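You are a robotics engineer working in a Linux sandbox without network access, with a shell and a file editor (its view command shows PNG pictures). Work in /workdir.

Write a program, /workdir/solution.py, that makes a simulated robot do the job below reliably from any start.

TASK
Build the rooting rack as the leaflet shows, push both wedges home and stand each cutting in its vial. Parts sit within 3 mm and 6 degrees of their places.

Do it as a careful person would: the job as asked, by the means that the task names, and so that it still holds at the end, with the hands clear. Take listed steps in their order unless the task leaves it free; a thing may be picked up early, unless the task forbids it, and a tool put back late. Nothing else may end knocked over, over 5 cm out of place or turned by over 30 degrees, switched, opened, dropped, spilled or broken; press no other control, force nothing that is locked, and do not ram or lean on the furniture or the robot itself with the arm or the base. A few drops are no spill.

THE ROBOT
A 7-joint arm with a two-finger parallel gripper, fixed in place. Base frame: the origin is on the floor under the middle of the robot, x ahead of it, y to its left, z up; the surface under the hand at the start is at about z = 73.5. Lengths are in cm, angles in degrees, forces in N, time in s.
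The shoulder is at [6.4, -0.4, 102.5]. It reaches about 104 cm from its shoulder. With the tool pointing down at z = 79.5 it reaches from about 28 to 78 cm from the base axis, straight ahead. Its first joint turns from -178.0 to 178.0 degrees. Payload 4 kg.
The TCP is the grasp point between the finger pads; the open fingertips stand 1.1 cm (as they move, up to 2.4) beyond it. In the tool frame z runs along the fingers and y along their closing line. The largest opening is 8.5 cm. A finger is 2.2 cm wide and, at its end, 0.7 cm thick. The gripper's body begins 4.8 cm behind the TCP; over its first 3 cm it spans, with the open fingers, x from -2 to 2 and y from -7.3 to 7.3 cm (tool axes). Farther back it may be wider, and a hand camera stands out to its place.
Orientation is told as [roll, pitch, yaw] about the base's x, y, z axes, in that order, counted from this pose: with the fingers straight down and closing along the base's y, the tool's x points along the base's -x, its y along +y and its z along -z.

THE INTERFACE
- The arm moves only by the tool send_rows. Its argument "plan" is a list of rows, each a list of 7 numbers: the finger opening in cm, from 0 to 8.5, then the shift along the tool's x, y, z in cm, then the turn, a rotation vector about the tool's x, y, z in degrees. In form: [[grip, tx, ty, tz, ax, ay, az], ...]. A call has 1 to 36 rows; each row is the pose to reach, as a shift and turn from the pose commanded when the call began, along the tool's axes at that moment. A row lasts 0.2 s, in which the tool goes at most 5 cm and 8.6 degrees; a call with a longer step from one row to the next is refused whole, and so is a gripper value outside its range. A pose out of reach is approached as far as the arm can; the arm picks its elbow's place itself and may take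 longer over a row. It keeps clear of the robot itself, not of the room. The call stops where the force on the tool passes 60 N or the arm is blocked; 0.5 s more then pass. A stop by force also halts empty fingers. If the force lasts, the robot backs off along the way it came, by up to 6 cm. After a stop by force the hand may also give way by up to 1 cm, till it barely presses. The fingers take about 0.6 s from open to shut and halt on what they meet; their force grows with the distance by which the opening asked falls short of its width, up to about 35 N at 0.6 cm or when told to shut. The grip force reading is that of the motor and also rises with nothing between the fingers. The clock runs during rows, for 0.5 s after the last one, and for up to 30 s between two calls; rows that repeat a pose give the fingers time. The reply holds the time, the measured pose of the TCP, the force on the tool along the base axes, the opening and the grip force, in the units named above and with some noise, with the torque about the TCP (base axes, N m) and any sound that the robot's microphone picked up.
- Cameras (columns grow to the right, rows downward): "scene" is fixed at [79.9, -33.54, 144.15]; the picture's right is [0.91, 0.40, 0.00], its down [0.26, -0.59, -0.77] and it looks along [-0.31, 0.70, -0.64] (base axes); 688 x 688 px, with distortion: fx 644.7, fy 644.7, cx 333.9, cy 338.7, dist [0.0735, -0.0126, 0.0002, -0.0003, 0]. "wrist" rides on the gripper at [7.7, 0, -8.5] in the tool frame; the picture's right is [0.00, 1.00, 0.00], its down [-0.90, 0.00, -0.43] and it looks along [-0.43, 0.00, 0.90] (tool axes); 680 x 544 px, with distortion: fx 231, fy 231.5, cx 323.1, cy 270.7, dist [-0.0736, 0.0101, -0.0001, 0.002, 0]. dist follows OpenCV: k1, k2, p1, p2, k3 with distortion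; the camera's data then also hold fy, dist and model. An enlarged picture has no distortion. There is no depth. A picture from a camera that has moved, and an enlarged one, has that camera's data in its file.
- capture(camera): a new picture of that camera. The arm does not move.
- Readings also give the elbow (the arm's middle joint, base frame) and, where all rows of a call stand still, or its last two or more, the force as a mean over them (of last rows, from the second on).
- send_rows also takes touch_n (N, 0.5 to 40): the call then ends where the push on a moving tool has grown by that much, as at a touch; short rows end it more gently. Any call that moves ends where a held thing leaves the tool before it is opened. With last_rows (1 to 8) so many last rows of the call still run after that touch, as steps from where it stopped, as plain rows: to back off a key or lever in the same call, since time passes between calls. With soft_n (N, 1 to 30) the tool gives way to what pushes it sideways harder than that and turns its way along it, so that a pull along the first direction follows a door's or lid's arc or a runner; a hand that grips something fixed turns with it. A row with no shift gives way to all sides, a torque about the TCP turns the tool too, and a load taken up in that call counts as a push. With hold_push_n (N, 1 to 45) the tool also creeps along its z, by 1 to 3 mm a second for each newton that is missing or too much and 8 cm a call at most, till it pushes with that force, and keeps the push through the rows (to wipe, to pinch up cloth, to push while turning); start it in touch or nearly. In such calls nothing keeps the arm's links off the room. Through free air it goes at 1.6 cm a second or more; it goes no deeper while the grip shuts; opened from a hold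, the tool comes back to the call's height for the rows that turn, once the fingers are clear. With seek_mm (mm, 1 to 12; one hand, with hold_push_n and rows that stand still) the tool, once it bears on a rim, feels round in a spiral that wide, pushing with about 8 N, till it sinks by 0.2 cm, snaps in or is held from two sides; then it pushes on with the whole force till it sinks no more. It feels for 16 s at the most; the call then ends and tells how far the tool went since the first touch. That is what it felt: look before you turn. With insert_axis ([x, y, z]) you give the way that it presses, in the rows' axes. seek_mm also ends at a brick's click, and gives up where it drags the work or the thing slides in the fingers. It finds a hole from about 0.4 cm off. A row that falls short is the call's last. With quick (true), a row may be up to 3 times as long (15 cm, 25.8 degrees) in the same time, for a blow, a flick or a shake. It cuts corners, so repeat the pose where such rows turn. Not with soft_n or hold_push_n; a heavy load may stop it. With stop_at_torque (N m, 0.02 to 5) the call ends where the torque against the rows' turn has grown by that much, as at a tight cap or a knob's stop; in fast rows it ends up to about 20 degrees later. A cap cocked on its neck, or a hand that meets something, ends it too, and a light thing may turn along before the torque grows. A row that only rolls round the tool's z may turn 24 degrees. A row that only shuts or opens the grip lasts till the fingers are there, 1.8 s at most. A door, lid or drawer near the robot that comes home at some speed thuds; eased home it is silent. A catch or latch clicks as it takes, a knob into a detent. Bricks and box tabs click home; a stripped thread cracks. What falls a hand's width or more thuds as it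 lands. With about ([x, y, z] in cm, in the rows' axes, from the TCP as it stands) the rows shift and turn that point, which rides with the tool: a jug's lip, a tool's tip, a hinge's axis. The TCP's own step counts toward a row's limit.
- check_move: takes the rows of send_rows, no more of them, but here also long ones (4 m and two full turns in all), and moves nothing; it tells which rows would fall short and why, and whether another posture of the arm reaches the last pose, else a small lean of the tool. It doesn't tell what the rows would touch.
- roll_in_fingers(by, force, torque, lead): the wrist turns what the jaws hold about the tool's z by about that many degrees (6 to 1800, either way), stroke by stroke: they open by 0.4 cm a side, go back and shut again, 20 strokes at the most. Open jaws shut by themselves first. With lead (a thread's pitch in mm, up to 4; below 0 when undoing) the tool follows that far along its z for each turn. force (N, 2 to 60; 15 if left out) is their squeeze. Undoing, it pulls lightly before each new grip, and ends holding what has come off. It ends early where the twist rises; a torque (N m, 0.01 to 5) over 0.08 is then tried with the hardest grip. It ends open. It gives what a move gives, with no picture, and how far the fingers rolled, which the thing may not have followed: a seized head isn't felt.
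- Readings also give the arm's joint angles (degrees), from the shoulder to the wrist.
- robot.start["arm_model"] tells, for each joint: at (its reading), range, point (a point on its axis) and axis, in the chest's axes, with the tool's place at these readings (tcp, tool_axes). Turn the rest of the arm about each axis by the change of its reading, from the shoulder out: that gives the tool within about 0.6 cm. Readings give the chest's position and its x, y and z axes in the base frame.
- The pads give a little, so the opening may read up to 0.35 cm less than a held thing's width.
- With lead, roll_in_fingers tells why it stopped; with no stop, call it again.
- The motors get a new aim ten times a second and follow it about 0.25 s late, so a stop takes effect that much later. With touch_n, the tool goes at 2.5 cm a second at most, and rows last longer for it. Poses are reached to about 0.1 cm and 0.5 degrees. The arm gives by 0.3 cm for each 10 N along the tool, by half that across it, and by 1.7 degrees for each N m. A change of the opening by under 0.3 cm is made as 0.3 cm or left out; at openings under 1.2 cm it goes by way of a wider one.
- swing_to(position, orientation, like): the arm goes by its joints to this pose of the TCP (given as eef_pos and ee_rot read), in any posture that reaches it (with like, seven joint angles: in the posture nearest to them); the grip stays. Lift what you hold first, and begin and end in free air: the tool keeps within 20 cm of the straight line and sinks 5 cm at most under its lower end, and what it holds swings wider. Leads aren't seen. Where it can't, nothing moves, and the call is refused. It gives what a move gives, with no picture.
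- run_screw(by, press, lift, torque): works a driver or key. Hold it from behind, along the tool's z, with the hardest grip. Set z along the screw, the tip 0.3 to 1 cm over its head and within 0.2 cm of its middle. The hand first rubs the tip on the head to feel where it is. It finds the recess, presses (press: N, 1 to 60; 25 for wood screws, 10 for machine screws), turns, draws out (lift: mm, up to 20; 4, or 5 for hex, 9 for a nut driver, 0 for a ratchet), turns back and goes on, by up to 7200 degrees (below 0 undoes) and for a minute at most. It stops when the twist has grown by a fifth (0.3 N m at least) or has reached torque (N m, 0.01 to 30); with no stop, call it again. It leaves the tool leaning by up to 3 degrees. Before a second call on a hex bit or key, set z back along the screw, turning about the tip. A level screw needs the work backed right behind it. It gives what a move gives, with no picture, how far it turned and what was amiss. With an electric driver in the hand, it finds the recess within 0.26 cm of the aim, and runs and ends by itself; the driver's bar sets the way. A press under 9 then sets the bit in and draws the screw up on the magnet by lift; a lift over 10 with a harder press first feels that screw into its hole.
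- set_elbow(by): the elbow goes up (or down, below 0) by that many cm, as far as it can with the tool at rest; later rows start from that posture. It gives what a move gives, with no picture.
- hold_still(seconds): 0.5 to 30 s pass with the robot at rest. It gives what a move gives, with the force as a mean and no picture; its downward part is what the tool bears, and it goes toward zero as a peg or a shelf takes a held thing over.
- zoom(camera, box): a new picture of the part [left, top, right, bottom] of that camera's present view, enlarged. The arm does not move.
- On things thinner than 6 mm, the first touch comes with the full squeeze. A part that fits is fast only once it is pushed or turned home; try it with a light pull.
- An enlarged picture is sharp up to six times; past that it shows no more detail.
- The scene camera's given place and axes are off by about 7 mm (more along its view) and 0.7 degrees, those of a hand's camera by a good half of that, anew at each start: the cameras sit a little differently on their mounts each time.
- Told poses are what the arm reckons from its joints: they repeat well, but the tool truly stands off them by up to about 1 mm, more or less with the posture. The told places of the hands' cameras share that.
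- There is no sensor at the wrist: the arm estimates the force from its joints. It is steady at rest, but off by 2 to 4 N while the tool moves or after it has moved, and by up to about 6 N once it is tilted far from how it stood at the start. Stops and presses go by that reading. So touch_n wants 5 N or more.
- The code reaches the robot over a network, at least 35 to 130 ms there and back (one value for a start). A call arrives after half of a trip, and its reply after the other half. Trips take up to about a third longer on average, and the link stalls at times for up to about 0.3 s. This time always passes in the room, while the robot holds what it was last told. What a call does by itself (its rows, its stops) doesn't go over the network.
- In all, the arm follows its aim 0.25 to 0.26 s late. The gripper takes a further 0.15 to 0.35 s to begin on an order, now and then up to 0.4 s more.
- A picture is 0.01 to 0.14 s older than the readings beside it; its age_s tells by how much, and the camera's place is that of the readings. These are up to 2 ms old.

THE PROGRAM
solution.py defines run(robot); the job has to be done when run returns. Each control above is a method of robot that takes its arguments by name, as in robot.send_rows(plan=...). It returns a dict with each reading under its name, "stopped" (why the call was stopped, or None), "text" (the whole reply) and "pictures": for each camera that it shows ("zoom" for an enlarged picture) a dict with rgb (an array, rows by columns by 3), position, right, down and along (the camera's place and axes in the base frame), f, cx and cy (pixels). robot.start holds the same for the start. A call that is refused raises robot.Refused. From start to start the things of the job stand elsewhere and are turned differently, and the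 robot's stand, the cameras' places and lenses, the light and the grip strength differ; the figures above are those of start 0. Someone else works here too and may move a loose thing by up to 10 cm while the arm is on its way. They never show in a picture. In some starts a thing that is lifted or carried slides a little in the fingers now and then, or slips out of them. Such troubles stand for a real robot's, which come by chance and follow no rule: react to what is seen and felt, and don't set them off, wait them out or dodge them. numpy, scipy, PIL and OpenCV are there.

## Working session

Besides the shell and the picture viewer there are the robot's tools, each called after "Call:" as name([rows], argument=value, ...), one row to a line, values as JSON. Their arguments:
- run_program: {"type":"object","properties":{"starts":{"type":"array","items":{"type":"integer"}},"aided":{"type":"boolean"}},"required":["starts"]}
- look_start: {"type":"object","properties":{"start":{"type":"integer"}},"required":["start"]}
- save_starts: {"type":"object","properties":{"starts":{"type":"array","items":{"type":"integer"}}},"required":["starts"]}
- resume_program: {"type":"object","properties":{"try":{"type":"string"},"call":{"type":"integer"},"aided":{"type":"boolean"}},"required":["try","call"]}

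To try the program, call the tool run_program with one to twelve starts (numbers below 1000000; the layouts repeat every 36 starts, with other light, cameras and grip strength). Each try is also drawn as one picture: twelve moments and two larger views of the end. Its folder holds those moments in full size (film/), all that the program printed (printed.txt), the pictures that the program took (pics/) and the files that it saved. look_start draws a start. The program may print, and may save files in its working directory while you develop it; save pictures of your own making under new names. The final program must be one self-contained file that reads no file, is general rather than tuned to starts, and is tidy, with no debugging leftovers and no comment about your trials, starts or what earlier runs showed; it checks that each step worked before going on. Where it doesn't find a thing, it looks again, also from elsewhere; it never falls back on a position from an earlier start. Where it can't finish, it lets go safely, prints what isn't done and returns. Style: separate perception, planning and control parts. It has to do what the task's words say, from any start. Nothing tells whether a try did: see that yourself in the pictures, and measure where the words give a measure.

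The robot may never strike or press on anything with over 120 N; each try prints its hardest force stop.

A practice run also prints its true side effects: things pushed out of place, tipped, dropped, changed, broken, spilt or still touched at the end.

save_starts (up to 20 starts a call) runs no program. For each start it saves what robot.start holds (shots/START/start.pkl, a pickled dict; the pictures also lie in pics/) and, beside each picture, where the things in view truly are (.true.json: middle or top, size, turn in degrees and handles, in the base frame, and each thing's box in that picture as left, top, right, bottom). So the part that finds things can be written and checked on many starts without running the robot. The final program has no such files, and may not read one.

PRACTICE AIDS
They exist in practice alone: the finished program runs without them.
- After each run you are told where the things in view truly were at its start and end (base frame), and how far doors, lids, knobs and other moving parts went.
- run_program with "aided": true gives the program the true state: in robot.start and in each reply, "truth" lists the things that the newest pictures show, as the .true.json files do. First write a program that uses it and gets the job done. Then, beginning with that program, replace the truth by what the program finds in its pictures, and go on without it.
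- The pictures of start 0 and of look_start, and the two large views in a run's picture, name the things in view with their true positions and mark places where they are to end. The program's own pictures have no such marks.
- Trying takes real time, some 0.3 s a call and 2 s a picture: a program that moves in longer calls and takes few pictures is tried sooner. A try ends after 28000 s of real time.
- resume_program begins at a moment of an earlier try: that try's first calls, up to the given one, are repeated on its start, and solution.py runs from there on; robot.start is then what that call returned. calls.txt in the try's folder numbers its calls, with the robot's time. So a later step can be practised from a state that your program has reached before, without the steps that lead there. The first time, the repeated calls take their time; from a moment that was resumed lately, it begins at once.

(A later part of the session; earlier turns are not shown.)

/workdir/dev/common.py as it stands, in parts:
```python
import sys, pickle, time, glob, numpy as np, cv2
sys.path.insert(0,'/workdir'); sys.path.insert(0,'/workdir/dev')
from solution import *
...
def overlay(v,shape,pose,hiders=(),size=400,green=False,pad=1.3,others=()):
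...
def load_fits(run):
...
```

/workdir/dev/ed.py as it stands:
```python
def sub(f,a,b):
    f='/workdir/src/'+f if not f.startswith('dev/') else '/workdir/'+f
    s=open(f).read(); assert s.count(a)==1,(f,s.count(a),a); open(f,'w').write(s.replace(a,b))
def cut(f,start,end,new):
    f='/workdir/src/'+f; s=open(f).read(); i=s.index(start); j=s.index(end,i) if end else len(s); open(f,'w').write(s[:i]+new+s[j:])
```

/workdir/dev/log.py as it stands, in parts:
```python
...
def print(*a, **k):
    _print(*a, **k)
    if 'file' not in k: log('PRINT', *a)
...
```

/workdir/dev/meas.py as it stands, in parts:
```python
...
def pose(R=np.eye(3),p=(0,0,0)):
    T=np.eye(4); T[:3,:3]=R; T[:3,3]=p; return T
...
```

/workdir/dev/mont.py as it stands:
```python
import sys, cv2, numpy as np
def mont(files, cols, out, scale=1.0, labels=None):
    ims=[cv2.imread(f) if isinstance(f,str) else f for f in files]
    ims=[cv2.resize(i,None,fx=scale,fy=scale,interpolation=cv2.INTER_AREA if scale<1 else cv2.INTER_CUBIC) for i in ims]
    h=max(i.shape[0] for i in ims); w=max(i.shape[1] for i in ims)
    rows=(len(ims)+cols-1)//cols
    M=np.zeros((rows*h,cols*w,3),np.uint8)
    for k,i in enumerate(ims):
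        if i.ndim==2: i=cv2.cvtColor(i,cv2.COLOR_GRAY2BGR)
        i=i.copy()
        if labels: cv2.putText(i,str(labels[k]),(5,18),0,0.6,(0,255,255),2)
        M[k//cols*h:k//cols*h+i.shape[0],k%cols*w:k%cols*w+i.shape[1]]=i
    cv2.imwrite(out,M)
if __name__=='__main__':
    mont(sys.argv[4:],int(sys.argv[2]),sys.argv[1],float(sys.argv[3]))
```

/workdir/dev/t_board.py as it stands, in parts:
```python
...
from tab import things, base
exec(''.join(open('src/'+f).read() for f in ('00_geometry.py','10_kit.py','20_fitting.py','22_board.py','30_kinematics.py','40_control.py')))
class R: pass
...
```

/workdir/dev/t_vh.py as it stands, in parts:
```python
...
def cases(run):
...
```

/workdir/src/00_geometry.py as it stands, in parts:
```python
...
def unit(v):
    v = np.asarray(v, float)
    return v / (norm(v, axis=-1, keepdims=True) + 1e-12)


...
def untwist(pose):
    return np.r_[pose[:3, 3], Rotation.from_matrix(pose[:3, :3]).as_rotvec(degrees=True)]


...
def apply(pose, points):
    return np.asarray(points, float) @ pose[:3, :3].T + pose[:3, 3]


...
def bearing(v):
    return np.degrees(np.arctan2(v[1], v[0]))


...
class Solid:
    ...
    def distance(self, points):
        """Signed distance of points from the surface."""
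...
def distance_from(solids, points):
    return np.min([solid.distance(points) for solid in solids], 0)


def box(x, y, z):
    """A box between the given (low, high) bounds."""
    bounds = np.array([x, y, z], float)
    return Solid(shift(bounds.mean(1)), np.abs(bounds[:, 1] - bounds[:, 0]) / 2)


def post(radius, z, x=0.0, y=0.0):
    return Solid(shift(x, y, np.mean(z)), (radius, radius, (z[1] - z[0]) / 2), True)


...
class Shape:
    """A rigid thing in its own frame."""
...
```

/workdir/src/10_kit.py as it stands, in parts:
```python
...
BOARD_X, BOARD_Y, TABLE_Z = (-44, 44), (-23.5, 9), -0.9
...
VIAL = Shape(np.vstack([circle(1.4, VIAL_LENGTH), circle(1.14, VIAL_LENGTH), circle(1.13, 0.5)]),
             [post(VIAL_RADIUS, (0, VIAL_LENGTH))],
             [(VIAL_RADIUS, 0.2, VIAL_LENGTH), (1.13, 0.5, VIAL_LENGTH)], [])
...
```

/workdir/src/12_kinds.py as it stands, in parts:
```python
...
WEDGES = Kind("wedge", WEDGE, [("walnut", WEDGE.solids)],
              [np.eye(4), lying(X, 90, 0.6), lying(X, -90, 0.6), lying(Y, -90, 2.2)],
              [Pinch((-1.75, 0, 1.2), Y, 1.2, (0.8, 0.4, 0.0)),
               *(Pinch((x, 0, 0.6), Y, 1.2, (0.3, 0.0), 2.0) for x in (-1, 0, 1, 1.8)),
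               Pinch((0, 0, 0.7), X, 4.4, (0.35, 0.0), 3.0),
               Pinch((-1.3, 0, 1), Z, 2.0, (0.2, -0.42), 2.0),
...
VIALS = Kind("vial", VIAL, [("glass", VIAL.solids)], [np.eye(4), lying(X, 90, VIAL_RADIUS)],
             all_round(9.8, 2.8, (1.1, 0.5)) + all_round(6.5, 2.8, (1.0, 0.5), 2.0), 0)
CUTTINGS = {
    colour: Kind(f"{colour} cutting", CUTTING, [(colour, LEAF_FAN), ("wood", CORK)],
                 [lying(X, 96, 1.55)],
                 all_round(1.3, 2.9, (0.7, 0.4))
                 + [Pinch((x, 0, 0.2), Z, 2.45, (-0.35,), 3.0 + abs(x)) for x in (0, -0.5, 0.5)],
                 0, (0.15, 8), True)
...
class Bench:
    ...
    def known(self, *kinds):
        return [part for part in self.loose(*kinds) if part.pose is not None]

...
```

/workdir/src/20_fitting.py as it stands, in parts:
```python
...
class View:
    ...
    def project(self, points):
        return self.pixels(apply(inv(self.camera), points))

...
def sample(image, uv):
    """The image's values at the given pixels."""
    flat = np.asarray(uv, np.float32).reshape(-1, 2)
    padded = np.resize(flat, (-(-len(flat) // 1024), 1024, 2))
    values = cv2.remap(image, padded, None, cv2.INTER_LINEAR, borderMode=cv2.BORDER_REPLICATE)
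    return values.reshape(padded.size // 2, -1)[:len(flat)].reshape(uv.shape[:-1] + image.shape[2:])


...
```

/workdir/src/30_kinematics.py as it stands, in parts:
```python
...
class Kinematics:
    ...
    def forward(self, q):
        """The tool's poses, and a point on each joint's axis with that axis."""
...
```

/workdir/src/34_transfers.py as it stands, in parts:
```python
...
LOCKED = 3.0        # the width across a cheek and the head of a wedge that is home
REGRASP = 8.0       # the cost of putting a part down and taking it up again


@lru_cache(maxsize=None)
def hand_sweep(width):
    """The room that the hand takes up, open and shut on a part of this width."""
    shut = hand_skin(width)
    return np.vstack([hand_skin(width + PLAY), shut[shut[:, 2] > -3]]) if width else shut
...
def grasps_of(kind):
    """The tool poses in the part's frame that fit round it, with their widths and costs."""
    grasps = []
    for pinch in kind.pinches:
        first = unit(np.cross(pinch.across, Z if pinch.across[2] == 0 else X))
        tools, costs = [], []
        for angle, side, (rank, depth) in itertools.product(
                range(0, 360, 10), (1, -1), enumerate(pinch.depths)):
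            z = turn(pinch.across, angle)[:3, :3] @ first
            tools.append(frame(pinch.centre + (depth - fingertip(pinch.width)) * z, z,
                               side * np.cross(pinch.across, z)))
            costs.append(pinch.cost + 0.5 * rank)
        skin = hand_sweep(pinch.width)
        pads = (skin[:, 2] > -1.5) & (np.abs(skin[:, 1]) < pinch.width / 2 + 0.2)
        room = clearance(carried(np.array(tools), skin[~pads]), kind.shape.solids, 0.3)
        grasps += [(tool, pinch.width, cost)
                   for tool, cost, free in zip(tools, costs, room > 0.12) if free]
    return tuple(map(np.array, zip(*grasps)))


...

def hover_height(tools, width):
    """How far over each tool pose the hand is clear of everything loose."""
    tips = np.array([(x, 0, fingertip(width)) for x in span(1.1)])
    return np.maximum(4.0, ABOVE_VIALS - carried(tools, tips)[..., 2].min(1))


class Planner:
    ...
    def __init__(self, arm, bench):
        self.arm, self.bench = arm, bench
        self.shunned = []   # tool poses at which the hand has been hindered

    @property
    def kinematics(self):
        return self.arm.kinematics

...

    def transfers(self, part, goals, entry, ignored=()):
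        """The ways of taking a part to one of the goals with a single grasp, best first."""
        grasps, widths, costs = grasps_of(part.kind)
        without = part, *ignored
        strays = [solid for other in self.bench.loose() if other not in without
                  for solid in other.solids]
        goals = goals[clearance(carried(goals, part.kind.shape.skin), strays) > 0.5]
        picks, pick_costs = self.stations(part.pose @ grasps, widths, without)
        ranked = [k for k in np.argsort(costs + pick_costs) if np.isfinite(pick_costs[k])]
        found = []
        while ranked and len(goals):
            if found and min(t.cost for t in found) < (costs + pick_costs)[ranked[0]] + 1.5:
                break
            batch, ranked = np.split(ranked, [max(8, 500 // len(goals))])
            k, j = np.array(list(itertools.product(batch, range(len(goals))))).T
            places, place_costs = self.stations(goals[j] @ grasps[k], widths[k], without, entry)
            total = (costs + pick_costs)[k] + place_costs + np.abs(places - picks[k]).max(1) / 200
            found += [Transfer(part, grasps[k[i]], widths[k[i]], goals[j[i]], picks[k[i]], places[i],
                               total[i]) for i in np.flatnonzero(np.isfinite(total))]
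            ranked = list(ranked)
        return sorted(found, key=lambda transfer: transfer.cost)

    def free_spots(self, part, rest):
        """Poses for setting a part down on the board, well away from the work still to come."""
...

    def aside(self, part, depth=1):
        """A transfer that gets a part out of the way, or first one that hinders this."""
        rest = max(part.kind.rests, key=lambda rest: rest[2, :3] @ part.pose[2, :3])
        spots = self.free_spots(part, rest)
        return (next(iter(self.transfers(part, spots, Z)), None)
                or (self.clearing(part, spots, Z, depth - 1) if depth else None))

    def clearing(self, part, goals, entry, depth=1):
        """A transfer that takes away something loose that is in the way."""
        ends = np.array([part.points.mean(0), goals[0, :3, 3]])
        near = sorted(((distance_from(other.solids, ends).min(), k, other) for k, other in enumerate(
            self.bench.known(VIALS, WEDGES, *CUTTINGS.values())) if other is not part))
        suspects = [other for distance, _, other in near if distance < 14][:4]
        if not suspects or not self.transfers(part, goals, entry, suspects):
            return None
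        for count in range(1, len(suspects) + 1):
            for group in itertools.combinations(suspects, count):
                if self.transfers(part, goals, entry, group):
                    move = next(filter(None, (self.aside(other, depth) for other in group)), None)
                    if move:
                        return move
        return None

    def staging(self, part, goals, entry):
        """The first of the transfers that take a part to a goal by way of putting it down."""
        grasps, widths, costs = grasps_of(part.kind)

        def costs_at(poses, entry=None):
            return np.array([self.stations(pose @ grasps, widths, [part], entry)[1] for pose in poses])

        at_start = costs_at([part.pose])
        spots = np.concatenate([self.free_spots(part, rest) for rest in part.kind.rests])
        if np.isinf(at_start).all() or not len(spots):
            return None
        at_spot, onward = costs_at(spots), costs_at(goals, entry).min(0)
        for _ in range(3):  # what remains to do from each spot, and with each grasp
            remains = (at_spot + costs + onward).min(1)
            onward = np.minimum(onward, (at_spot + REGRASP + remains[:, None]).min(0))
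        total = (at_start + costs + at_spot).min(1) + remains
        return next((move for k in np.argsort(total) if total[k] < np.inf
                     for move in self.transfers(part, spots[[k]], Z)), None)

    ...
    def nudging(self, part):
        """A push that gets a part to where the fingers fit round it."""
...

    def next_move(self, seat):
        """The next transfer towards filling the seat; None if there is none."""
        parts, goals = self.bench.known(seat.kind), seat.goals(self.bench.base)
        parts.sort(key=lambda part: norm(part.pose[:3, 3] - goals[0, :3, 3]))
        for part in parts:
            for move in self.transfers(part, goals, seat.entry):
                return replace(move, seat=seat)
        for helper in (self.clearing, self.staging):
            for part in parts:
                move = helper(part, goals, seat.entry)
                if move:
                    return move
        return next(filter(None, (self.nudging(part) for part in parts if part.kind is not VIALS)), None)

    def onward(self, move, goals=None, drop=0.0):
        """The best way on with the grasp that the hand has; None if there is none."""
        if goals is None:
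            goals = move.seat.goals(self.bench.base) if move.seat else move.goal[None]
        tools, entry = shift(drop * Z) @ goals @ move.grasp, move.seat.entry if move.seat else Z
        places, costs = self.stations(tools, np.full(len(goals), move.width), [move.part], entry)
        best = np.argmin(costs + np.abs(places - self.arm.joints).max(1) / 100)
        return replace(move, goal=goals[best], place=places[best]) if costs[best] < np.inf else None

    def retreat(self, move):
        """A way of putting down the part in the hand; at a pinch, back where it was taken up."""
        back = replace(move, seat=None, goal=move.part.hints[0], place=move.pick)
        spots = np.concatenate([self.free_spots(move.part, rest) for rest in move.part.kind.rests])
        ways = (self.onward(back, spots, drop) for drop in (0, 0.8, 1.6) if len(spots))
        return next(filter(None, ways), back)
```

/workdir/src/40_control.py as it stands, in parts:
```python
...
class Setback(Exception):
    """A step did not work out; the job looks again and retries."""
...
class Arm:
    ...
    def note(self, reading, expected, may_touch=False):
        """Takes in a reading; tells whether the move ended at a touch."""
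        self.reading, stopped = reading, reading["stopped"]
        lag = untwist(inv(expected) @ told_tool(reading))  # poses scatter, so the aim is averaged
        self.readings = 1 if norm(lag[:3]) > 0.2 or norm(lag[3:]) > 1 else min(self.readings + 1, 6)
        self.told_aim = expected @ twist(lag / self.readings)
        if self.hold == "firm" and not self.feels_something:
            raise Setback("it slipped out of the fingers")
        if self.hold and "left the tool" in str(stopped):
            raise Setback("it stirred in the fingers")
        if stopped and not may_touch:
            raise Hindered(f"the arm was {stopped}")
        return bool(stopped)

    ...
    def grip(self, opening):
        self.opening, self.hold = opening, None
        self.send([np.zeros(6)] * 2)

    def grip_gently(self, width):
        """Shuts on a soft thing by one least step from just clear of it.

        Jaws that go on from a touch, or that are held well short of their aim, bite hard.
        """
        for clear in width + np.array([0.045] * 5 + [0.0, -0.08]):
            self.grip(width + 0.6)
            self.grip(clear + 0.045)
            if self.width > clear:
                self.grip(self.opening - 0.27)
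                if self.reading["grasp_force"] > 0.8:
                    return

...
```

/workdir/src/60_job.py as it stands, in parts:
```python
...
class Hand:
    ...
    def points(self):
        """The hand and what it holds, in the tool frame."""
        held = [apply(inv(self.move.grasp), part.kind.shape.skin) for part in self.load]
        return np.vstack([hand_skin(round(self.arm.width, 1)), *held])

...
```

```bash
cd /workdir; sed -n 1,128p src/24_finding.py; dev/lg 050_start14 466 500
```

```text
# ==================================================================================================
# Perception: finding loose parts
# ==================================================================================================

# Ranges of log(green / red), log(blue / green) and log(brightness), all relative to the board.
PALETTE = {"purple": ((-0.8, -0.08), (0.24, 2), (-2, 1)),
           "green": ((0.22, 2), (-2, -0.12), (-2, 1)),
           "red": ((-3, -0.52), (-0.2, 1), (-2, 1)),
           "yellow": ((-0.16, 0.12), (-3, -0.42), (-1, 1)),
           "wood": ((-0.42, -0.14), (-0.6, -0.13), (-0.8, 1)),
           "walnut": ((-0.45, -0.12), (-0.17, 0.18), (-2, -0.12)),
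           "slate": ((-0.14, 0.04), (0.06, 0.26), (-2, -0.2))}
BOARD_TILES = [box((x - 0.2, x + 11.2), (y - 0.2, y + 11), (-0.1, 0))
               for x in range(*BOARD_X, 11) for y in np.linspace(*BOARD_Y, 3, endpoint=False)]
LEVELS, CELL = (0.4, 1.0, 1.6, 4.0, 7.0, 10.0), 0.4


def board_colour(views):
    ground = ground_grid(BOARD_X, BOARD_Y, 0, 1.5).reshape(-1, 3)
    return np.median(np.vstack([sample(view.rgb, view.project(ground))[
        view.shows(ground, LANDMARKS.solids)] for view in views]), 0)


def colour_map(view, colour, reference):
    """How much each pixel is of the colour, from 0 to 1."""
    light = np.log((cv2.GaussianBlur(view.rgb, (0, 0), 0.7) + 4) / (reference + 4), dtype=np.float32)
    hues = light[..., 1] - light[..., 0], light[..., 2] - light[..., 1], light.max(2)
    if colour == "glass":  # a streak that is greener than what lies behind it
        behind = cv2.morphologyEx(hues[0], cv2.MORPH_OPEN, np.ones((51, 51)))
        board = view.silhouette(BOARD_TILES) > view.silhouette([BASE.solids[0].swollen(-0.1)])
        behind[board] = np.maximum(behind[board], 0)
        return np.clip((hues[0] - behind - 0.03) / 0.05, 0, 1) * (hues[0] < 0.3) * (hues[1] > -0.2)
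    inside = [np.minimum(hue - low, high - hue) for hue, (low, high) in zip(hues, PALETTE[colour])]
    share = np.clip(0.5 + np.min(inside, 0) / 0.06, 0, 1)
    return np.maximum(share, hues[2] < -1.1) if colour == "walnut" else share  # black in the shade


def ground_height(points):
    return np.where(box(BOARD_X, BOARD_Y, span(99)).distance(points) < 0, 0.0, TABLE_Z)


class Finder:
    """Finds parts in several views: their colours vote for places, their edges settle the pose."""

    def __init__(self, views, reference, hiders):
        self.views, self.reference = views, reference
        self.tall = [solid for solid in hiders if solid.pose[2, 3] > 2]
        self.ground = ground_grid((-56, 56), (-28, 28), 0, CELL)
        self.ground[..., 2] = ground_height(self.ground)
        self.maps, self.sights, self.layers = {}, {}, {}

    def colour_maps(self, colour):
        if colour not in self.maps:
            self.maps[colour] = [colour_map(view, colour, self.reference) for view in self.views]
        return self.maps[colour]

    def layer(self, colour, level):
        """For each place at a height over the ground, the share of views that show the colour."""
        points = self.ground + level * Z
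        if level not in self.sights:
            self.sights[level] = [
                (view.project(points),
                 view.shows(points, self.tall) * np.maximum(0, unit(view.eye - points)[..., 2]))
                for view in self.views]
        if (colour, level) not in self.layers:
            pixels, weights = zip(*self.sights[level])
            votes = sum(weight * sample(image, uv)
                        for image, uv, weight in zip(self.colour_maps(colour), pixels, weights))
            self.layers[colour, level] = np.float32(votes / (sum(weights) + 0.2))
        return self.layers[colour, level]

    def votes(self, kind, rest, taken):
        """How well the colours agree with the kind resting like this, at each place."""
        reach = CELL * np.ceil((np.abs(apply(rest, kind.shape.skin)[:, :2]).max() + 1.5) / CELL)
        patch, shares = ground_grid(span(reach), span(reach), 0, CELL), []
        for colour, solids in kind.colours:
            depth = np.stack([distance_from(moved(solids, rest), patch + z * Z) for z in LEVELS])
            inside = depth < 0
            around = (depth > 0.4) & (depth < 1.2) & inside.any((1, 2), keepdims=True)
            kernels = np.float32(inside / inside.sum() - 0.7 * around / around.sum())
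            shares.append(sum(cv2.filter2D(self.layer(colour, z) * ~taken(z), -1, kernel)
                              for z, kernel in zip(LEVELS, kernels) if kernel.any()))
        return np.prod(np.maximum(shares, 0), 0) ** (1 / len(shares))

    def guesses(self, kind, solids):
        """The poses with most votes, in room that the solids leave free."""
        @lru_cache
        def taken(level):
            points = (self.ground + level * Z).reshape(-1, 1, 3)
            return clearance(points, solids, 0.3).reshape(self.ground.shape[:2]) < 0.2

        best = []
        for rest in kind.rests:
            found, alike = [], kind.turns == 0 and rest[2, 2] > 0.9
            for yaw in [0] if alike else range(0, 360, 12):
                votes = self.votes(kind, turn(Z, yaw) @ rest, taken)
                for _ in range(5 if alike else 1):
                    at = np.unravel_index(np.argmax(votes), votes.shape)
                    found.append((votes[at], shift(self.ground[at]) @ turn(Z, yaw) @ rest))
                    votes[norm(self.ground - self.ground[at], axis=2) < 1.2] = 0
            best += sorted(found, key=lambda guess: -guess[0])[:12 // len(kind.rests)]
        return [guess for guess in best if guess[0] > 0.06]

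    def find(self, kind, solids, hiders):
        """The likeliest pose of one more part of the kind, and how sure that is."""
        best = None, 0.0
        for votes, pose in self.guesses(kind, solids):
            pose, support = settle_pose(self.views, kind, pose, 0.35, 6, hiders)
            if support * votes ** 0.25 > best[1]:
                best = pose, support * votes ** 0.25
        return best

    def near(self, kind, pose, hiders):
        """The same for a part that may be close to a given pose, resting or not."""
        spread = 0.3, 0.3, 0.3, 4, 4, 4 if kind.turns else 0
        pose, support = fit_pose(self.views, kind.shape, pose, spread, hiders)
        share = colour_share(self.views, Part(kind, pose), self.reference, hiders)
        return pose, support * (0.6 if share < 0.1 else 1)

    def discount(self, colour, solids):
        """Keeps what is known to be there from voting for something else."""
        for view, image in zip(self.views, self.colour_maps(colour)):
            image[view.silhouette([solid.swollen(0.2) for solid in solids]) > 0] *= 0.3
        self.layers = {key: layer for key, layer in self.layers.items() if key[0] != colour}


def settle_pose(views, kind, pose, reach, yaw, hiders):
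    """Fits a resting part that is expected within a reach and a yaw of the given pose."""
#468 fit check_seated VIAL [465, 466, 468] [-0.01 0.04 -0. -0.27 0.07 -0. ] s0.47 at [9.64 0.02 0.8 ]
#468 fit check_seated VIAL [465, 466, 468] [0. 0.1 0. 0.02 0.04 0. ] s0.50 at [9.65 0.09 0.8 ]
#468 SEATED vial 4 [0.07 0.28]
#469 send_ n1 t665 [ 9.62 0.04 14.75] F [-0.5 -1.1 -0.9] g 4.03 0.1 
#469 PLAN purple cutting ('purple cutting', ([37.89, -1.79, 1.49]), '>', ([-9.56, 0.03, 11.8 ]), True, (2.9), 20, 80, (13.6))
#470 send_ n2 t667 [ 9.62 0.04 14.76] F [-0.6 -1.1 -0.9] g 4.03 0.1 
#471 swing n0 t671 [37.79 -0.08 15.49] F [-0.1 -1. -1.5] g 4.03 0.0 
#473 fit confirm CUTTING [472, 473] [ 0.01 -0.03 0.03 0. -0.21 -0.35] s0.80 at [37.92 -1.79 1.52]
#473 fit confirm CUTTING [472, 473] [ 0.01 -0.03 0.03 0. -0.23 -0.34] s0.80 at [37.92 -1.79 1.52]
#473 fit confirm CUTTING [472, 473] [ 0.01 -0.03 0.03 0. -0.22 -0.35] s0.80 at [37.92 -1.79 1.52]
#474 send_ n5 {'touch_n': 8.0} t676 [37.87 0.01 5.72] F [-0.3 -0.3 -0.8] g 4.03 0.0 
#476 fit confirm CUTTING [475, 476] [-0. -0.03 -0.03 -0. -0.09 0.06] s0.64 at [37.94 -1.8 1.48]
#476 fit confirm CUTTING [475, 476] [-0. -0.03 -0.03 -0. -0.09 0.06] s0.64 at [37.94 -1.8 1.48]
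#476 fit confirm CUTTING [475, 476] [-0. -0.03 -0.03 -0. -0.09 -0.01] s0.64 at [37.95 -1.8 1.48]
#477 send_ n2 {'touch_n': 8.0} t678 [37.89 0. 3.2 ] F [ 1.3 -2.3 -0.5] g 4.03 0.1 
#478 send_ n2 t679 [37.9 0.01 3.23] F [ 1.3 -2.3 -0.6] g 3.53 0.0 
#479 send_ n2 t681 [37.89 0.01 3.23] F [ 1.2 -2.3 -0.6] g 3.04 0.0 
#480 send_ n2 t682 [37.89 0.01 3.23] F [ 1.3 -2.3 -0.5] g 2.77 0.7 
#481 send_ n2 t684 [37.89 0.01 3.23] F [ 1.3 -2.3 -0.5] g 3.5 0.1 
#482 send_ n2 t685 [37.89 0.01 3.23] F [ 1.3 -2.4 -0.5] g 2.96 0.0 
#483 send_ n2 t686 [37.89 0.01 3.23] F [ 1.2 -2.3 -0.5] g 2.77 1.4 
#484 send_ n4 t688 [37.84 0. 4.72] F [ 0.1 -2. -1.7] g 2.74 1.2 
#485 send_ n4 t689 [37.84 -0.15 15.76] F [-0.6 -1.3 -0.9] g 2.74 1.4 
#486 send_ n24 t695 [16.27 36.37 56.22] F [-1.6 -0.9 0.8] g 2.74 1.2 
#486 REFUSED swing_to it found no way there; nothing moved
#487 swing n0 t700 [-23.04 34.63 36.31] F [-0.3 -0.4 0.3] g 2.7 0.0 the held thing left the tool; the commanded pose is now the measured o heard: thud, thud, thud
#487 PRINT purple cutting: it stirred in the fingers
#491 held CUTTING [488, 489, 491] [ 0. -0.01 0.01 0. -0. -0. ] s0.07 at [-23.53 36.59 34.79]
#492 send_ n2 t703 [-23.04 34.63 36.27] F [-0.2 -0.5 0.3] g 4.07 0.0 
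#493 send_ n4 t704 [-22.86 31.63 36.62] F [-1.1 -1.6 0.9] g 4.07 0.1 
#494 send_ n1 t705 [-22.85 31.65 36.67] F [-1.1 -1.6 0.8] g 4.07 0.1 
#495 send_ n2 t707 [-22.86 31.66 36.65] F [-1.1 -1.6 0.7] g 8.51 0.1 
#496 swing n0 t710 [ 1.38 18. 32.9 ] F [-1.2 -1.9 1.3] g 8.51 0.0 
#497 swing n0 t715 [21.89 -8.72 22.04] F [-0.1 -0.5 -0.9] g 8.51 0.1 
#499 swing n0 t718 [-6.12 -8.67 22.99] F [ 0.5 -1.5 -2. ] g 8.51 0.1 
```

```bash
cd /workdir; python3 - <<'E'
import sys; sys.path.insert(0,'/workdir/dev')
from ed import *
sub('40_control.py','self.grip(self.opening - 0.27)','self.grip(min(self.width, self.opening) - 0.2)')
sub('40_control.py','''        if self.hold and "left the tool" in str(stopped):
            raise Setback("it stirred in the fingers")
''','')
# planner
sub('34_transfers.py','''REGRASP = 8.0       # the cost of putting a part down and taking it up again
''','''REGRASP = 8.0       # the cost of putting a part down and taking it up again
AWKWARD = 9.0       # the cost from which a transfer is better made in two stages
''')
sub('34_transfers.py','''        self.shunned = []   # tool poses at which the hand has been hindered
''','''        self.shunned = []   # tool poses at which the hand has been hindered
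        self.staged = set()  # parts that have been put down again to spare the arm an awkward move
''')
sub('34_transfers.py','''    def transfers(self, part, goals, entry, ignored=()):''','''    def swing_cost(self, starts, ends):
        """Grows with the joints' travel, and as the hand strays from over the board on the way."""
        midway = self.kinematics.forward((starts + ends) / 2)[0][:, :3, 3]
        return np.abs(ends - starts).max(1) / 200 + WORKSPACE.distance(midway).clip(0) / 4

    def transfers(self, part, goals, entry, ignored=()):''')
sub('34_transfers.py','place_costs + np.abs(places - picks[k]).max(1) / 200','place_costs + self.swing_cost(picks[k], places)')
sub('34_transfers.py','costs + np.abs(places - self.arm.joints).max(1) / 100)','costs + 2 * self.swing_cost(self.arm.joints, places))')
sub('34_transfers.py','''

@lru_cache(maxsize=None)
def hand_sweep''','''WORKSPACE = box(BOARD_X, BOARD_Y, (-30, 25))


@lru_cache(maxsize=None)
def hand_sweep''')
cut('34_transfers.py','    def aside(self, part, depth=1):','    def staging(self','''    def aside(self, part, depth=1):
        """A transfer that gets a part out of the way, or first one that hinders this."""
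        rest = max(part.kind.rests, key=lambda rest: rest[2, :3] @ part.pose[2, :3])
        spots = self.free_spots(part, rest)
        spots = spots[norm(spots[:, :3, 3] - part.pose[:3, 3], axis=1) > 6]
        return (first(self.transfers(part, spots, Z))
                or (self.clearing(part, spots, Z, depth - 1) if depth and len(spots) else None))

    def blockers(self, part, goals, entry):
        """The loose things that have to make way before a part can go to one of the goals."""
        ends = np.array([part.points.mean(0), goals[0, :3, 3]])
        away = {other: distance_from(other.solids, ends).min()
                for other in self.bench.known(VIALS, WEDGES, *CUTTINGS.values()) if other is not part}
        suspects, enough = [other for other in sorted(away, key=away.get)[:4] if away[other] < 14], []
        if not suspects or not self.transfers(part, goals, entry, suspects):
            return
        for count in range(1, len(suspects) + 1):
            for group in itertools.combinations(suspects, count):
                is_least = not any(smaller.issubset(group) for smaller in enough)
                if is_least and self.transfers(part, goals, entry, group):
                    enough.append(set(group))
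                    yield from group

    def clearing(self, part, goals, entry, depth=1):
        """A transfer that takes away something loose that is in the way."""
        return first(self.aside(other, depth) for other in self.blockers(part, goals, entry))

''')
sub('34_transfers.py','''        return next((move for k in np.argsort(total) if total[k] < np.inf
                     for move in self.transfers(part, spots[[k]], Z)), None)''','''        return first(move for k in np.argsort(total) if total[k] < np.inf
                     for move in self.transfers(part, spots[[k]], Z))''')
cut('34_transfers.py','    def next_move(self, seat):','    def onward(self','''    def next_move(self, seat):
        """The next transfer or nudge towards filling the seat; None if there is none."""
        parts, goals = self.bench.known(seat.kind), seat.goals(self.bench.base)
        parts.sort(key=lambda part: norm(part.pose[:3, 3] - goals[0, :3, 3]))
        direct = []
        for move in filter(None, (first(self.transfers(part, goals, seat.entry)) for part in parts)):
            direct.append(replace(move, seat=seat))
            if move.cost < AWKWARD or move.part in self.staged:
                return direct[-1]
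        if direct:
            move = min(direct, key=lambda move: move.cost)
            self.staged.add(move.part)
            staging = self.staging(move.part, goals, seat.entry)
            return staging if staging and staging.cost < move.cost - 3 else move
        blockers = (other for part in parts for other in self.blockers(part, goals, seat.entry))
        return (first(helper(part, goals, seat.entry)
                      for helper in (self.clearing, self.staging) for part in parts)
                or first(self.nudging(part) for part in itertools.chain(blockers, parts)
                         if part.kind is not VIALS))

''')
sub('34_transfers.py','''        ways = (self.onward(back, spots, drop) for drop in (0, 0.8, 1.6) if len(spots))
        return next(filter(None, ways), back)''','''        return first(self.onward(back, spots, drop) for drop in (0, 0.8, 1.6) if len(spots)) or back''')
sub('34_transfers.py','''        first = unit(np.cross(pinch.across, Z if pinch.across[2] == 0 else X))''','''        square = unit(np.cross(pinch.across, Z if pinch.across[2] == 0 else X))''')
sub('34_transfers.py','[:3, :3] @ first','[:3, :3] @ square')
sub('34_transfers.py','''def hover_height(''','''def first(options):
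    """The first of the options that is not None, if any."""
    return next(filter(None, options), None)


def hover_height(''')
E
grep -n "first\b" src/*.py | head -30; sed -n 1,16p src/34_transfers.py; cat /tmp/bash_jobs.1000/7a9137a889d9/stdout; cat dev/common.py dev/build.sh
```

```text
src/10_kit.py:88:    """The hand in the tool frame, pads first."""
src/12_kinds.py:7:    depths: tuple       # how far past the centre the fingertips may reach, best first
src/12_kinds.py:158:        """The parts to look for, the plainest to see first."""
src/20_fitting.py:167:    """The first of several (pose, support), unless a later one is clearly better."""
src/34_transfers.py:63:def first(options):
src/34_transfers.py:64:    """The first of the options that is not None, if any."""
src/34_transfers.py:75:    """Chooses grasps, and the moves that have to come first where a part cannot go directly."""
src/34_transfers.py:133:        """The ways of taking a part to one of the goals with a single grasp, best first."""
src/34_transfers.py:178:        """A transfer that gets a part out of the way, or first one that hinders this."""
src/34_transfers.py:182:        return (first(self.transfers(part, spots, Z))
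src/34_transfers.py:202:        return first(self.aside(other, depth) for other in self.blockers(part, goals, entry))
src/34_transfers.py:205:        """The first of the transfers that take a part to a goal by way of putting it down."""
src/34_transfers.py:220:        return first(move for k in np.argsort(total) if total[k] < np.inf
src/34_transfers.py:274:        for move in filter(None, (first(self.transfers(part, goals, seat.entry)) for part in parts)):
src/34_transfers.py:284:        return (first(helper(part, goals, seat.entry)
src/34_transfers.py:286:                or first(self.nudging(part) for part in itertools.chain(blockers, parts)
src/34_transfers.py:302:        return first(self.onward(back, spots, drop) for drop in (0, 0.8, 1.6) if len(spots)) or back
src/60_job.py:306:            if seat is last_wedge:  # the frame rocks till then, which eases the first one
# ==================================================================================================
# Planning: grasps and transfers
# ==================================================================================================

PLAY = 1.2          # by so much the fingers open wider than a part
LOCKED = 3.0        # the width across a cheek and the head of a wedge that is home
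REGRASP = 8.0       # the cost of putting a part down and taking it up again
AWKWARD = 9.0       # the cost from which a transfer is better made in two stages
WORKSPACE = box(BOARD_X, BOARD_Y, (-30, 25))


@lru_cache(maxsize=None)
def hand_sweep(width):
    """The room that the hand takes up, open and shut on a part of this width."""
    shut = hand_skin(width)
    return np.vstack([hand_skin(width + PLAY), shut[shut[:, 2] > -3]]) if width else shut
#!/bin/bash
cd /workdir; PYTHONPATH=/workdir/dev:$PYTHONPATH exec python3 "$@"
1 0 44 jumps 6 med [0.01 0.01 0.06 0.44] p80 [0.04 0.04 0.26]
1 1 44 jumps 29 med [-0.17  0.33  0.56  0.48] p80 [0.27 0.43 1.02]
1 2 44 jumps 25 med [-0.12  0.32  0.41  0.48] p80 [0.24 0.39 0.97]
1 3 44 jumps 25 med [-0.12  0.33  0.41  0.45] p80 [0.24 0.39 0.95]
2 0 36 jumps 5 med [0.01 0.01 0.13 0.44] p80 [0.05 0.03 0.32]
2 1 36 jumps 20 med [-0.03  0.02 -0.02  0.47] p80 [0.39 0.57 0.87]
2 2 36 jumps 21 med [-0.06  0.24  0.09  0.47] p80 [0.21 0.42 0.89]
2 3 36 jumps 23 med [-0.07  0.29  0.23  0.43] p80 [0.2  0.45 0.88]
import sys, pickle, time, glob, numpy as np, cv2
sys.path.insert(0,'/workdir'); sys.path.insert(0,'/workdir/dev')
from solution import *
from mont import mont
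np.set_printoptions(suppress=True,linewidth=170,precision=2)
class R: pass
def load(path,cal=True):
    d=pickle.load(open(path,'rb')); r=R(); r.start=d['start']; arm=Arm(r); arm.set_board(d['board'])
    cam=lambda p: rigid(Rotation.from_matrix(np.c_[p['right'],p['down'],p['along']]).as_matrix(),p['position'])
    mount=inv(told_tool(r.start))@cam(r.start['pictures']['wrist'])
    views=[arm.view(p,'wrist') for p,_ in d['pics']]
    for v in views: v.told=(v.told[0],v.told[0]@inv(mount)); arm.locate(v)
    if cal:
        board,sup=fit_pose(views,LANDMARKS,np.eye(4),(1.2,1.2,0.4,0,0,1.2))
        arm.set_board(arm.board@board); [arm.locate(v) for v in views]
        b,m,sup=calibrate(views)
        arm.set_board(arm.board@b); arm.mount_errors['wrist']=m; [arm.locate(v) for v in views]
        d['sup']=sup
    return d,arm,views
def bgr(v): return cv2.cvtColor(np.clip(v.rgb,0,255).astype(np.uint8),cv2.COLOR_RGB2BGR)
def truths(d,arm):
    out=[]; by=untwist(arm.board)[5]
    for t in d['truth']:
        p=apply(inv(arm.board),t['centre'])
        if not any(n==t['name'] and norm(p-q)<0.5 for n,q,_,_ in out): out.append((t['name'],p,(t['yaw']-by+180)%360-180,t['tilt']))
    return out
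SURVEYS=['runs/008_start0/survey.pkl']+sorted(glob.glob('runs/009_*/survey.pkl'),key=lambda s:int(s.split('start')[1].split('/')[0]))
def overlay(v,shape,pose,hiders=(),size=400,green=False,pad=1.3,others=()):
    uv=v.project(apply(pose,shape.skin)); lo,hi=np.clip(uv.min(0),0,v.size),np.clip(uv.max(0),0,v.size); c=(lo+hi)/2; h=max((hi-lo).max()/2*pad,10); k=size/(2*h)
    M=np.array([[k,0,size/2-k*c[0]],[0,k,size/2-k*c[1]]])
    src=bgr(v) if not green else cv2.cvtColor(np.clip(128+greenness(v.rgb)*500,0,255).astype(np.uint8),cv2.COLOR_GRAY2BGR)
    im=cv2.warpAffine(src,M,(size,size),flags=cv2.INTER_CUBIC)
    for sh,po,col in ((shape,pose,(0,0,255)),*[(a,b,(255,255,0)) for a,b in others]):
        for pc in visible_pieces(v,sh,po,hiders):
            for q in (v.project(apply(po,pc[::3]))@M[:,:2].T+M[:,2]):
                if 0<=q[0]<size-1 and 0<=q[1]<size-1: im[int(round(q[1])),int(round(q[0]))]=col; im[int(round(q[1]))+(q[1]<size-2),int(round(q[0]))]=col
    return im
import solution as SOL, os
def load_fits(run):
    F=pickle.load(open(f'runs/{run}/fits.pkl','rb')); cache={}
    files=sorted((f for f in os.listdir(f'runs/{run}/pics') if f.endswith('.png') and not f.startswith('000')),key=lambda f:int(f.split('_')[0]))
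    names={c:[f] for c,f in zip(pickle.load(open(f'runs/{run}/piccalls.pkl','rb')),files)}; names[0]=['000_scene.png','000_wrist.png']
    def view(d,off=0):
        v=View.__new__(View); v.__dict__.update(d); c=d['call']-off
        fn=[n for n in names[c] if c or v.name in n][0]
        v.rgb=np.float32(cv2.imread(f'runs/{run}/pics/{fn}')[...,::-1])
        return v
    for f in F:
        f['get']=lambda off=0,f=f:[view(d,off) for d in f['views']]; f['calls']=[d['call'] for d in f['views']]
        f['name']=f['shape'] if isinstance(f['shape'],str) else 'rack'
        f['shape']=getattr(SOL,f['shape']) if isinstance(f['shape'],str) else Shape(f['shape'],BASE.solids)
        f['hiders']=[Solid(*h) for h in f['hiders']]
    return F
#!/bin/bash
cd /workdir
cat src/*.py "$@" > solution.py
python3 -c "import ast;ast.parse(open('solution.py').read())"
```

```bash
cd /workdir; dev/build.sh; cat > dev/t_x.py <<'E'
from common import *
from t_vh import cases
ims=[]
for run in ('050_start18','050_start15'):
    C=cases(run)
    f,exp,n=C[7 if run.endswith('18') else 2]
    V=f['get'](); print(f['calls'],n,untwist(inv(f['axes'])@f['out']@inv(exp)@f['axes']))
    top=Shape(VIAL.edges,[post(1.4,(9.5,11))],VIAL.rods,[])
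    ims+= [overlay(V[1],top,exp,f['hiders'],600,pad=1.1), overlay(V[1],VIAL,exp,f['hiders'],600,pad=1.1), overlay(V[2],VIAL,exp,f['hiders'],600,pad=1.1)]
cv2.imwrite('view/a.png',np.vstack([np.hstack(ims[:3]),np.hstack(ims[3:])]))
E
OMP_NUM_THREADS=1 dev/py dev/t_x.py
```

```text
[453, 454, 456] 1 [-0.05  0.02 -0.01 -0.02  0.29  0.  ]
[360, 361, 363] 1 [ 0.26 -0.06 -0.03 -0.12 -1.85 -0.  ]
```

View /workdir/view/a.png

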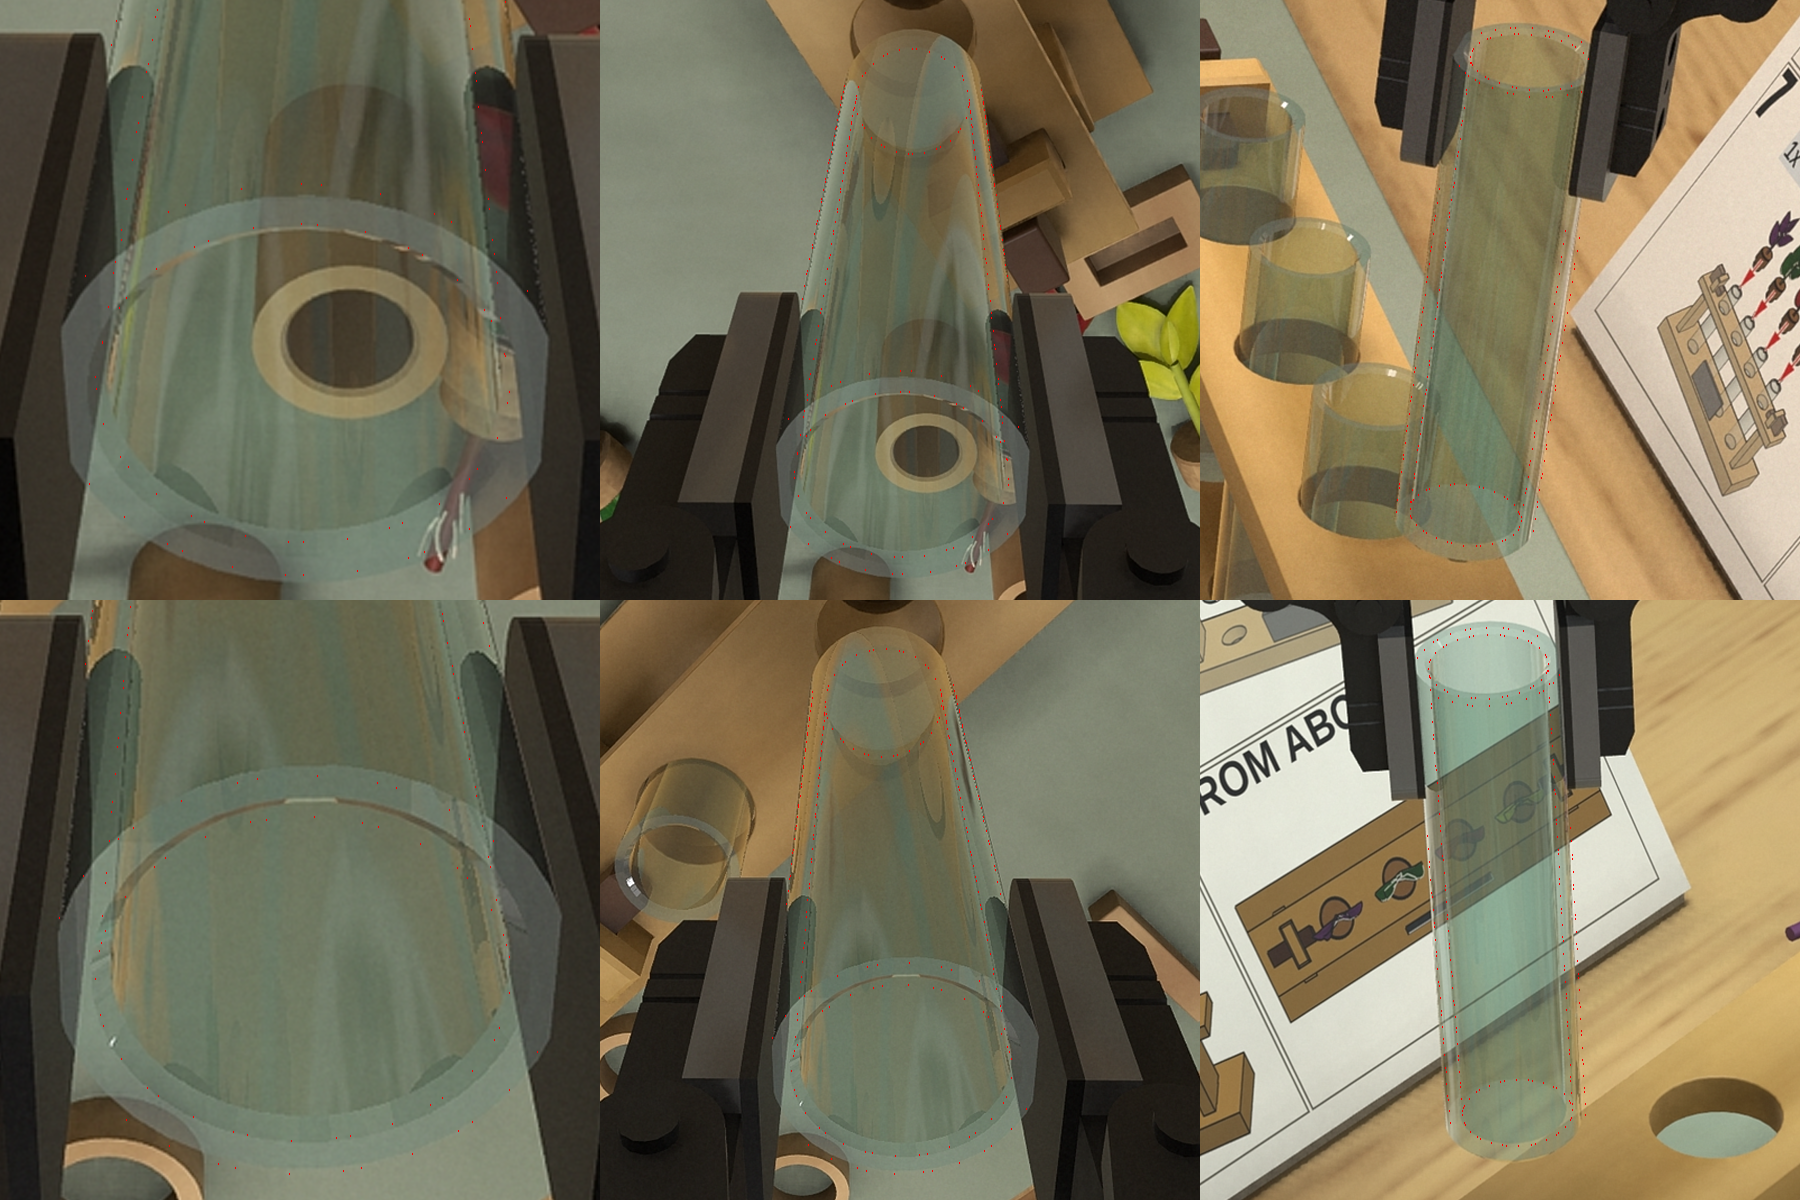

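```bash
cd /workdir; cat > dev/t_x.py <<'E'
from common import *
rs=np.arange(0.85,1.65,0.01); ang=np.radians(np.arange(0,360,5))
acc={}
for run in ('050_start12','050_start6','050_start9','050_start10','050_start11','047_start2'):
    F=load_fits(run); seen=set()
    for f in F:
        if f['who']=='check_seated' and f['name']=='VIAL' and f['calls'][0] not in seen:
            seen.add(f['calls'][0]); V=f['get']()
            for k in (1,2):
                v=V[k]; c=apply(f['out'],(0,0,11)); b=np.radians(bearing(v.eye-c))
                P=c+rs[None,:,None]*np.stack([np.cos(ang+b),np.sin(ang+b),0*ang],1)[:,None]
                I=sample(v.rgb,v.project(P)); I=ndimage.uniform_filter1d(I,3,axis=0,mode='wrap')
                G=norm(ndimage.gaussian_filter1d(I,1,axis=1,order=1),axis=2); G=G/(G+1)
                acc.setdefault(k,[]).append(G)
ims=[]
for k in (1,2):
    A=np.array(acc[k]); print(k,len(A))
    M=A.mean(0)
    for name,sl in (('near',[-3,-2,-1,0,1,2,3]),('side',range(15,22)),('far',range(33,40)),('side2',range(51,58))):
        p=M[list(sl)].mean(0); pk=[i for i in range(1,len(p)-1) if p[i]>p[i-1] and p[i]>=p[i+1] and p[i]>0.2]
        print(name,[(round(rs[i],2),round(float(p[i]),2)) for i in pk])
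    ims.append(np.hstack([cv2.resize(np.uint8(255*np.clip(m*1.3,0,1)),None,fx=4,fy=4,interpolation=0) for m in (M,A[0],A[5],A[10])]))
cv2.imwrite('view/a.png',np.vstack(ims))
E
OMP_NUM_THREADS=1 dev/py dev/t_x.py
```

```text
1 24
near [(np.float64(0.89), 0.4), (np.float64(0.91), 0.41), (np.float64(0.98), 0.37), (np.float64(1.02), 0.35), (np.float64(1.15), 0.84), (np.float64(1.2), 0.82), (np.float64(1.32), 0.33), (np.float64(1.4), 0.84), (np.float64(1.5), 0.36), (np.float64(1.54), 0.34), (np.float64(1.59), 0.36), (np.float64(1.61), 0.36)]
side [(np.float64(0.87), 0.59), (np.float64(1.02), 0.84), (np.float64(1.05), 0.84), (np.float64(1.09), 0.85), (np.float64(1.19), 0.57), (np.float64(1.24), 0.36), (np.float64(1.27), 0.37), (np.float64(1.32), 0.41), (np.float64(1.4), 0.83), (np.float64(1.49), 0.35), (np.float64(1.52), 0.35), (np.float64(1.55), 0.34), (np.float64(1.6), 0.33), (np.float64(1.63), 0.33)]
far [(np.float64(0.89), 0.4), (np.float64(0.91), 0.41), (np.float64(1.02), 0.84), (np.float64(1.13), 0.32), (np.float64(1.2), 0.53), (np.float64(1.4), 0.76), (np.float64(1.5), 0.35), (np.float64(1.54), 0.34), (np.float64(1.57), 0.33), (np.float64(1.61), 0.33)]
side2 [(np.float64(0.87), 0.6), (np.float64(1.06), 0.85), (np.float64(1.08), 0.87), (np.float64(1.2), 0.69), (np.float64(1.28), 0.38), (np.float64(1.31), 0.37), (np.float64(1.41), 0.8), (np.float64(1.53), 0.4), (np.float64(1.56), 0.4), (np.float64(1.58), 0.39), (np.float64(1.62), 0.38)]
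2 24
near [(np.float64(0.88), 0.28), (np.float64(0.92), 0.29), (np.float64(0.98), 0.3), (np.float64(1.01), 0.3), (np.float64(1.06), 0.31), (np.float64(1.17), 0.64), (np.float64(1.2), 0.63), (np.float64(1.38), 0.6), (np.float64(1.51), 0.25), (np.float64(1.56), 0.23), (np.float64(1.62), 0.22)]
side [(np.float64(0.87), 0.51), (np.float64(0.91), 0.53), (np.float64(1.01), 0.61), (np.float64(1.07), 0.66), (np.float64(1.16), 0.54), (np.float64(1.19), 0.55), (np.float64(1.4), 0.65), (np.float64(1.59), 0.39), (np.float64(1.62), 0.4)]
far [(np.float64(1.0), 0.58), (np.float64(1.21), 0.46), (np.float64(1.41), 0.62), (np.float64(1.6), 0.39)]
side2 [(np.float64(0.89), 0.51), (np.float64(0.97), 0.55), (np.float64(1.06), 0.65), (np.float64(1.21), 0.54), (np.float64(1.27), 0.39), (np.float64(1.32), 0.35), (np.float64(1.41), 0.62), (np.float64(1.51), 0.37), (np.float64(1.58), 0.34), (np.float64(1.62), 0.35)]
```

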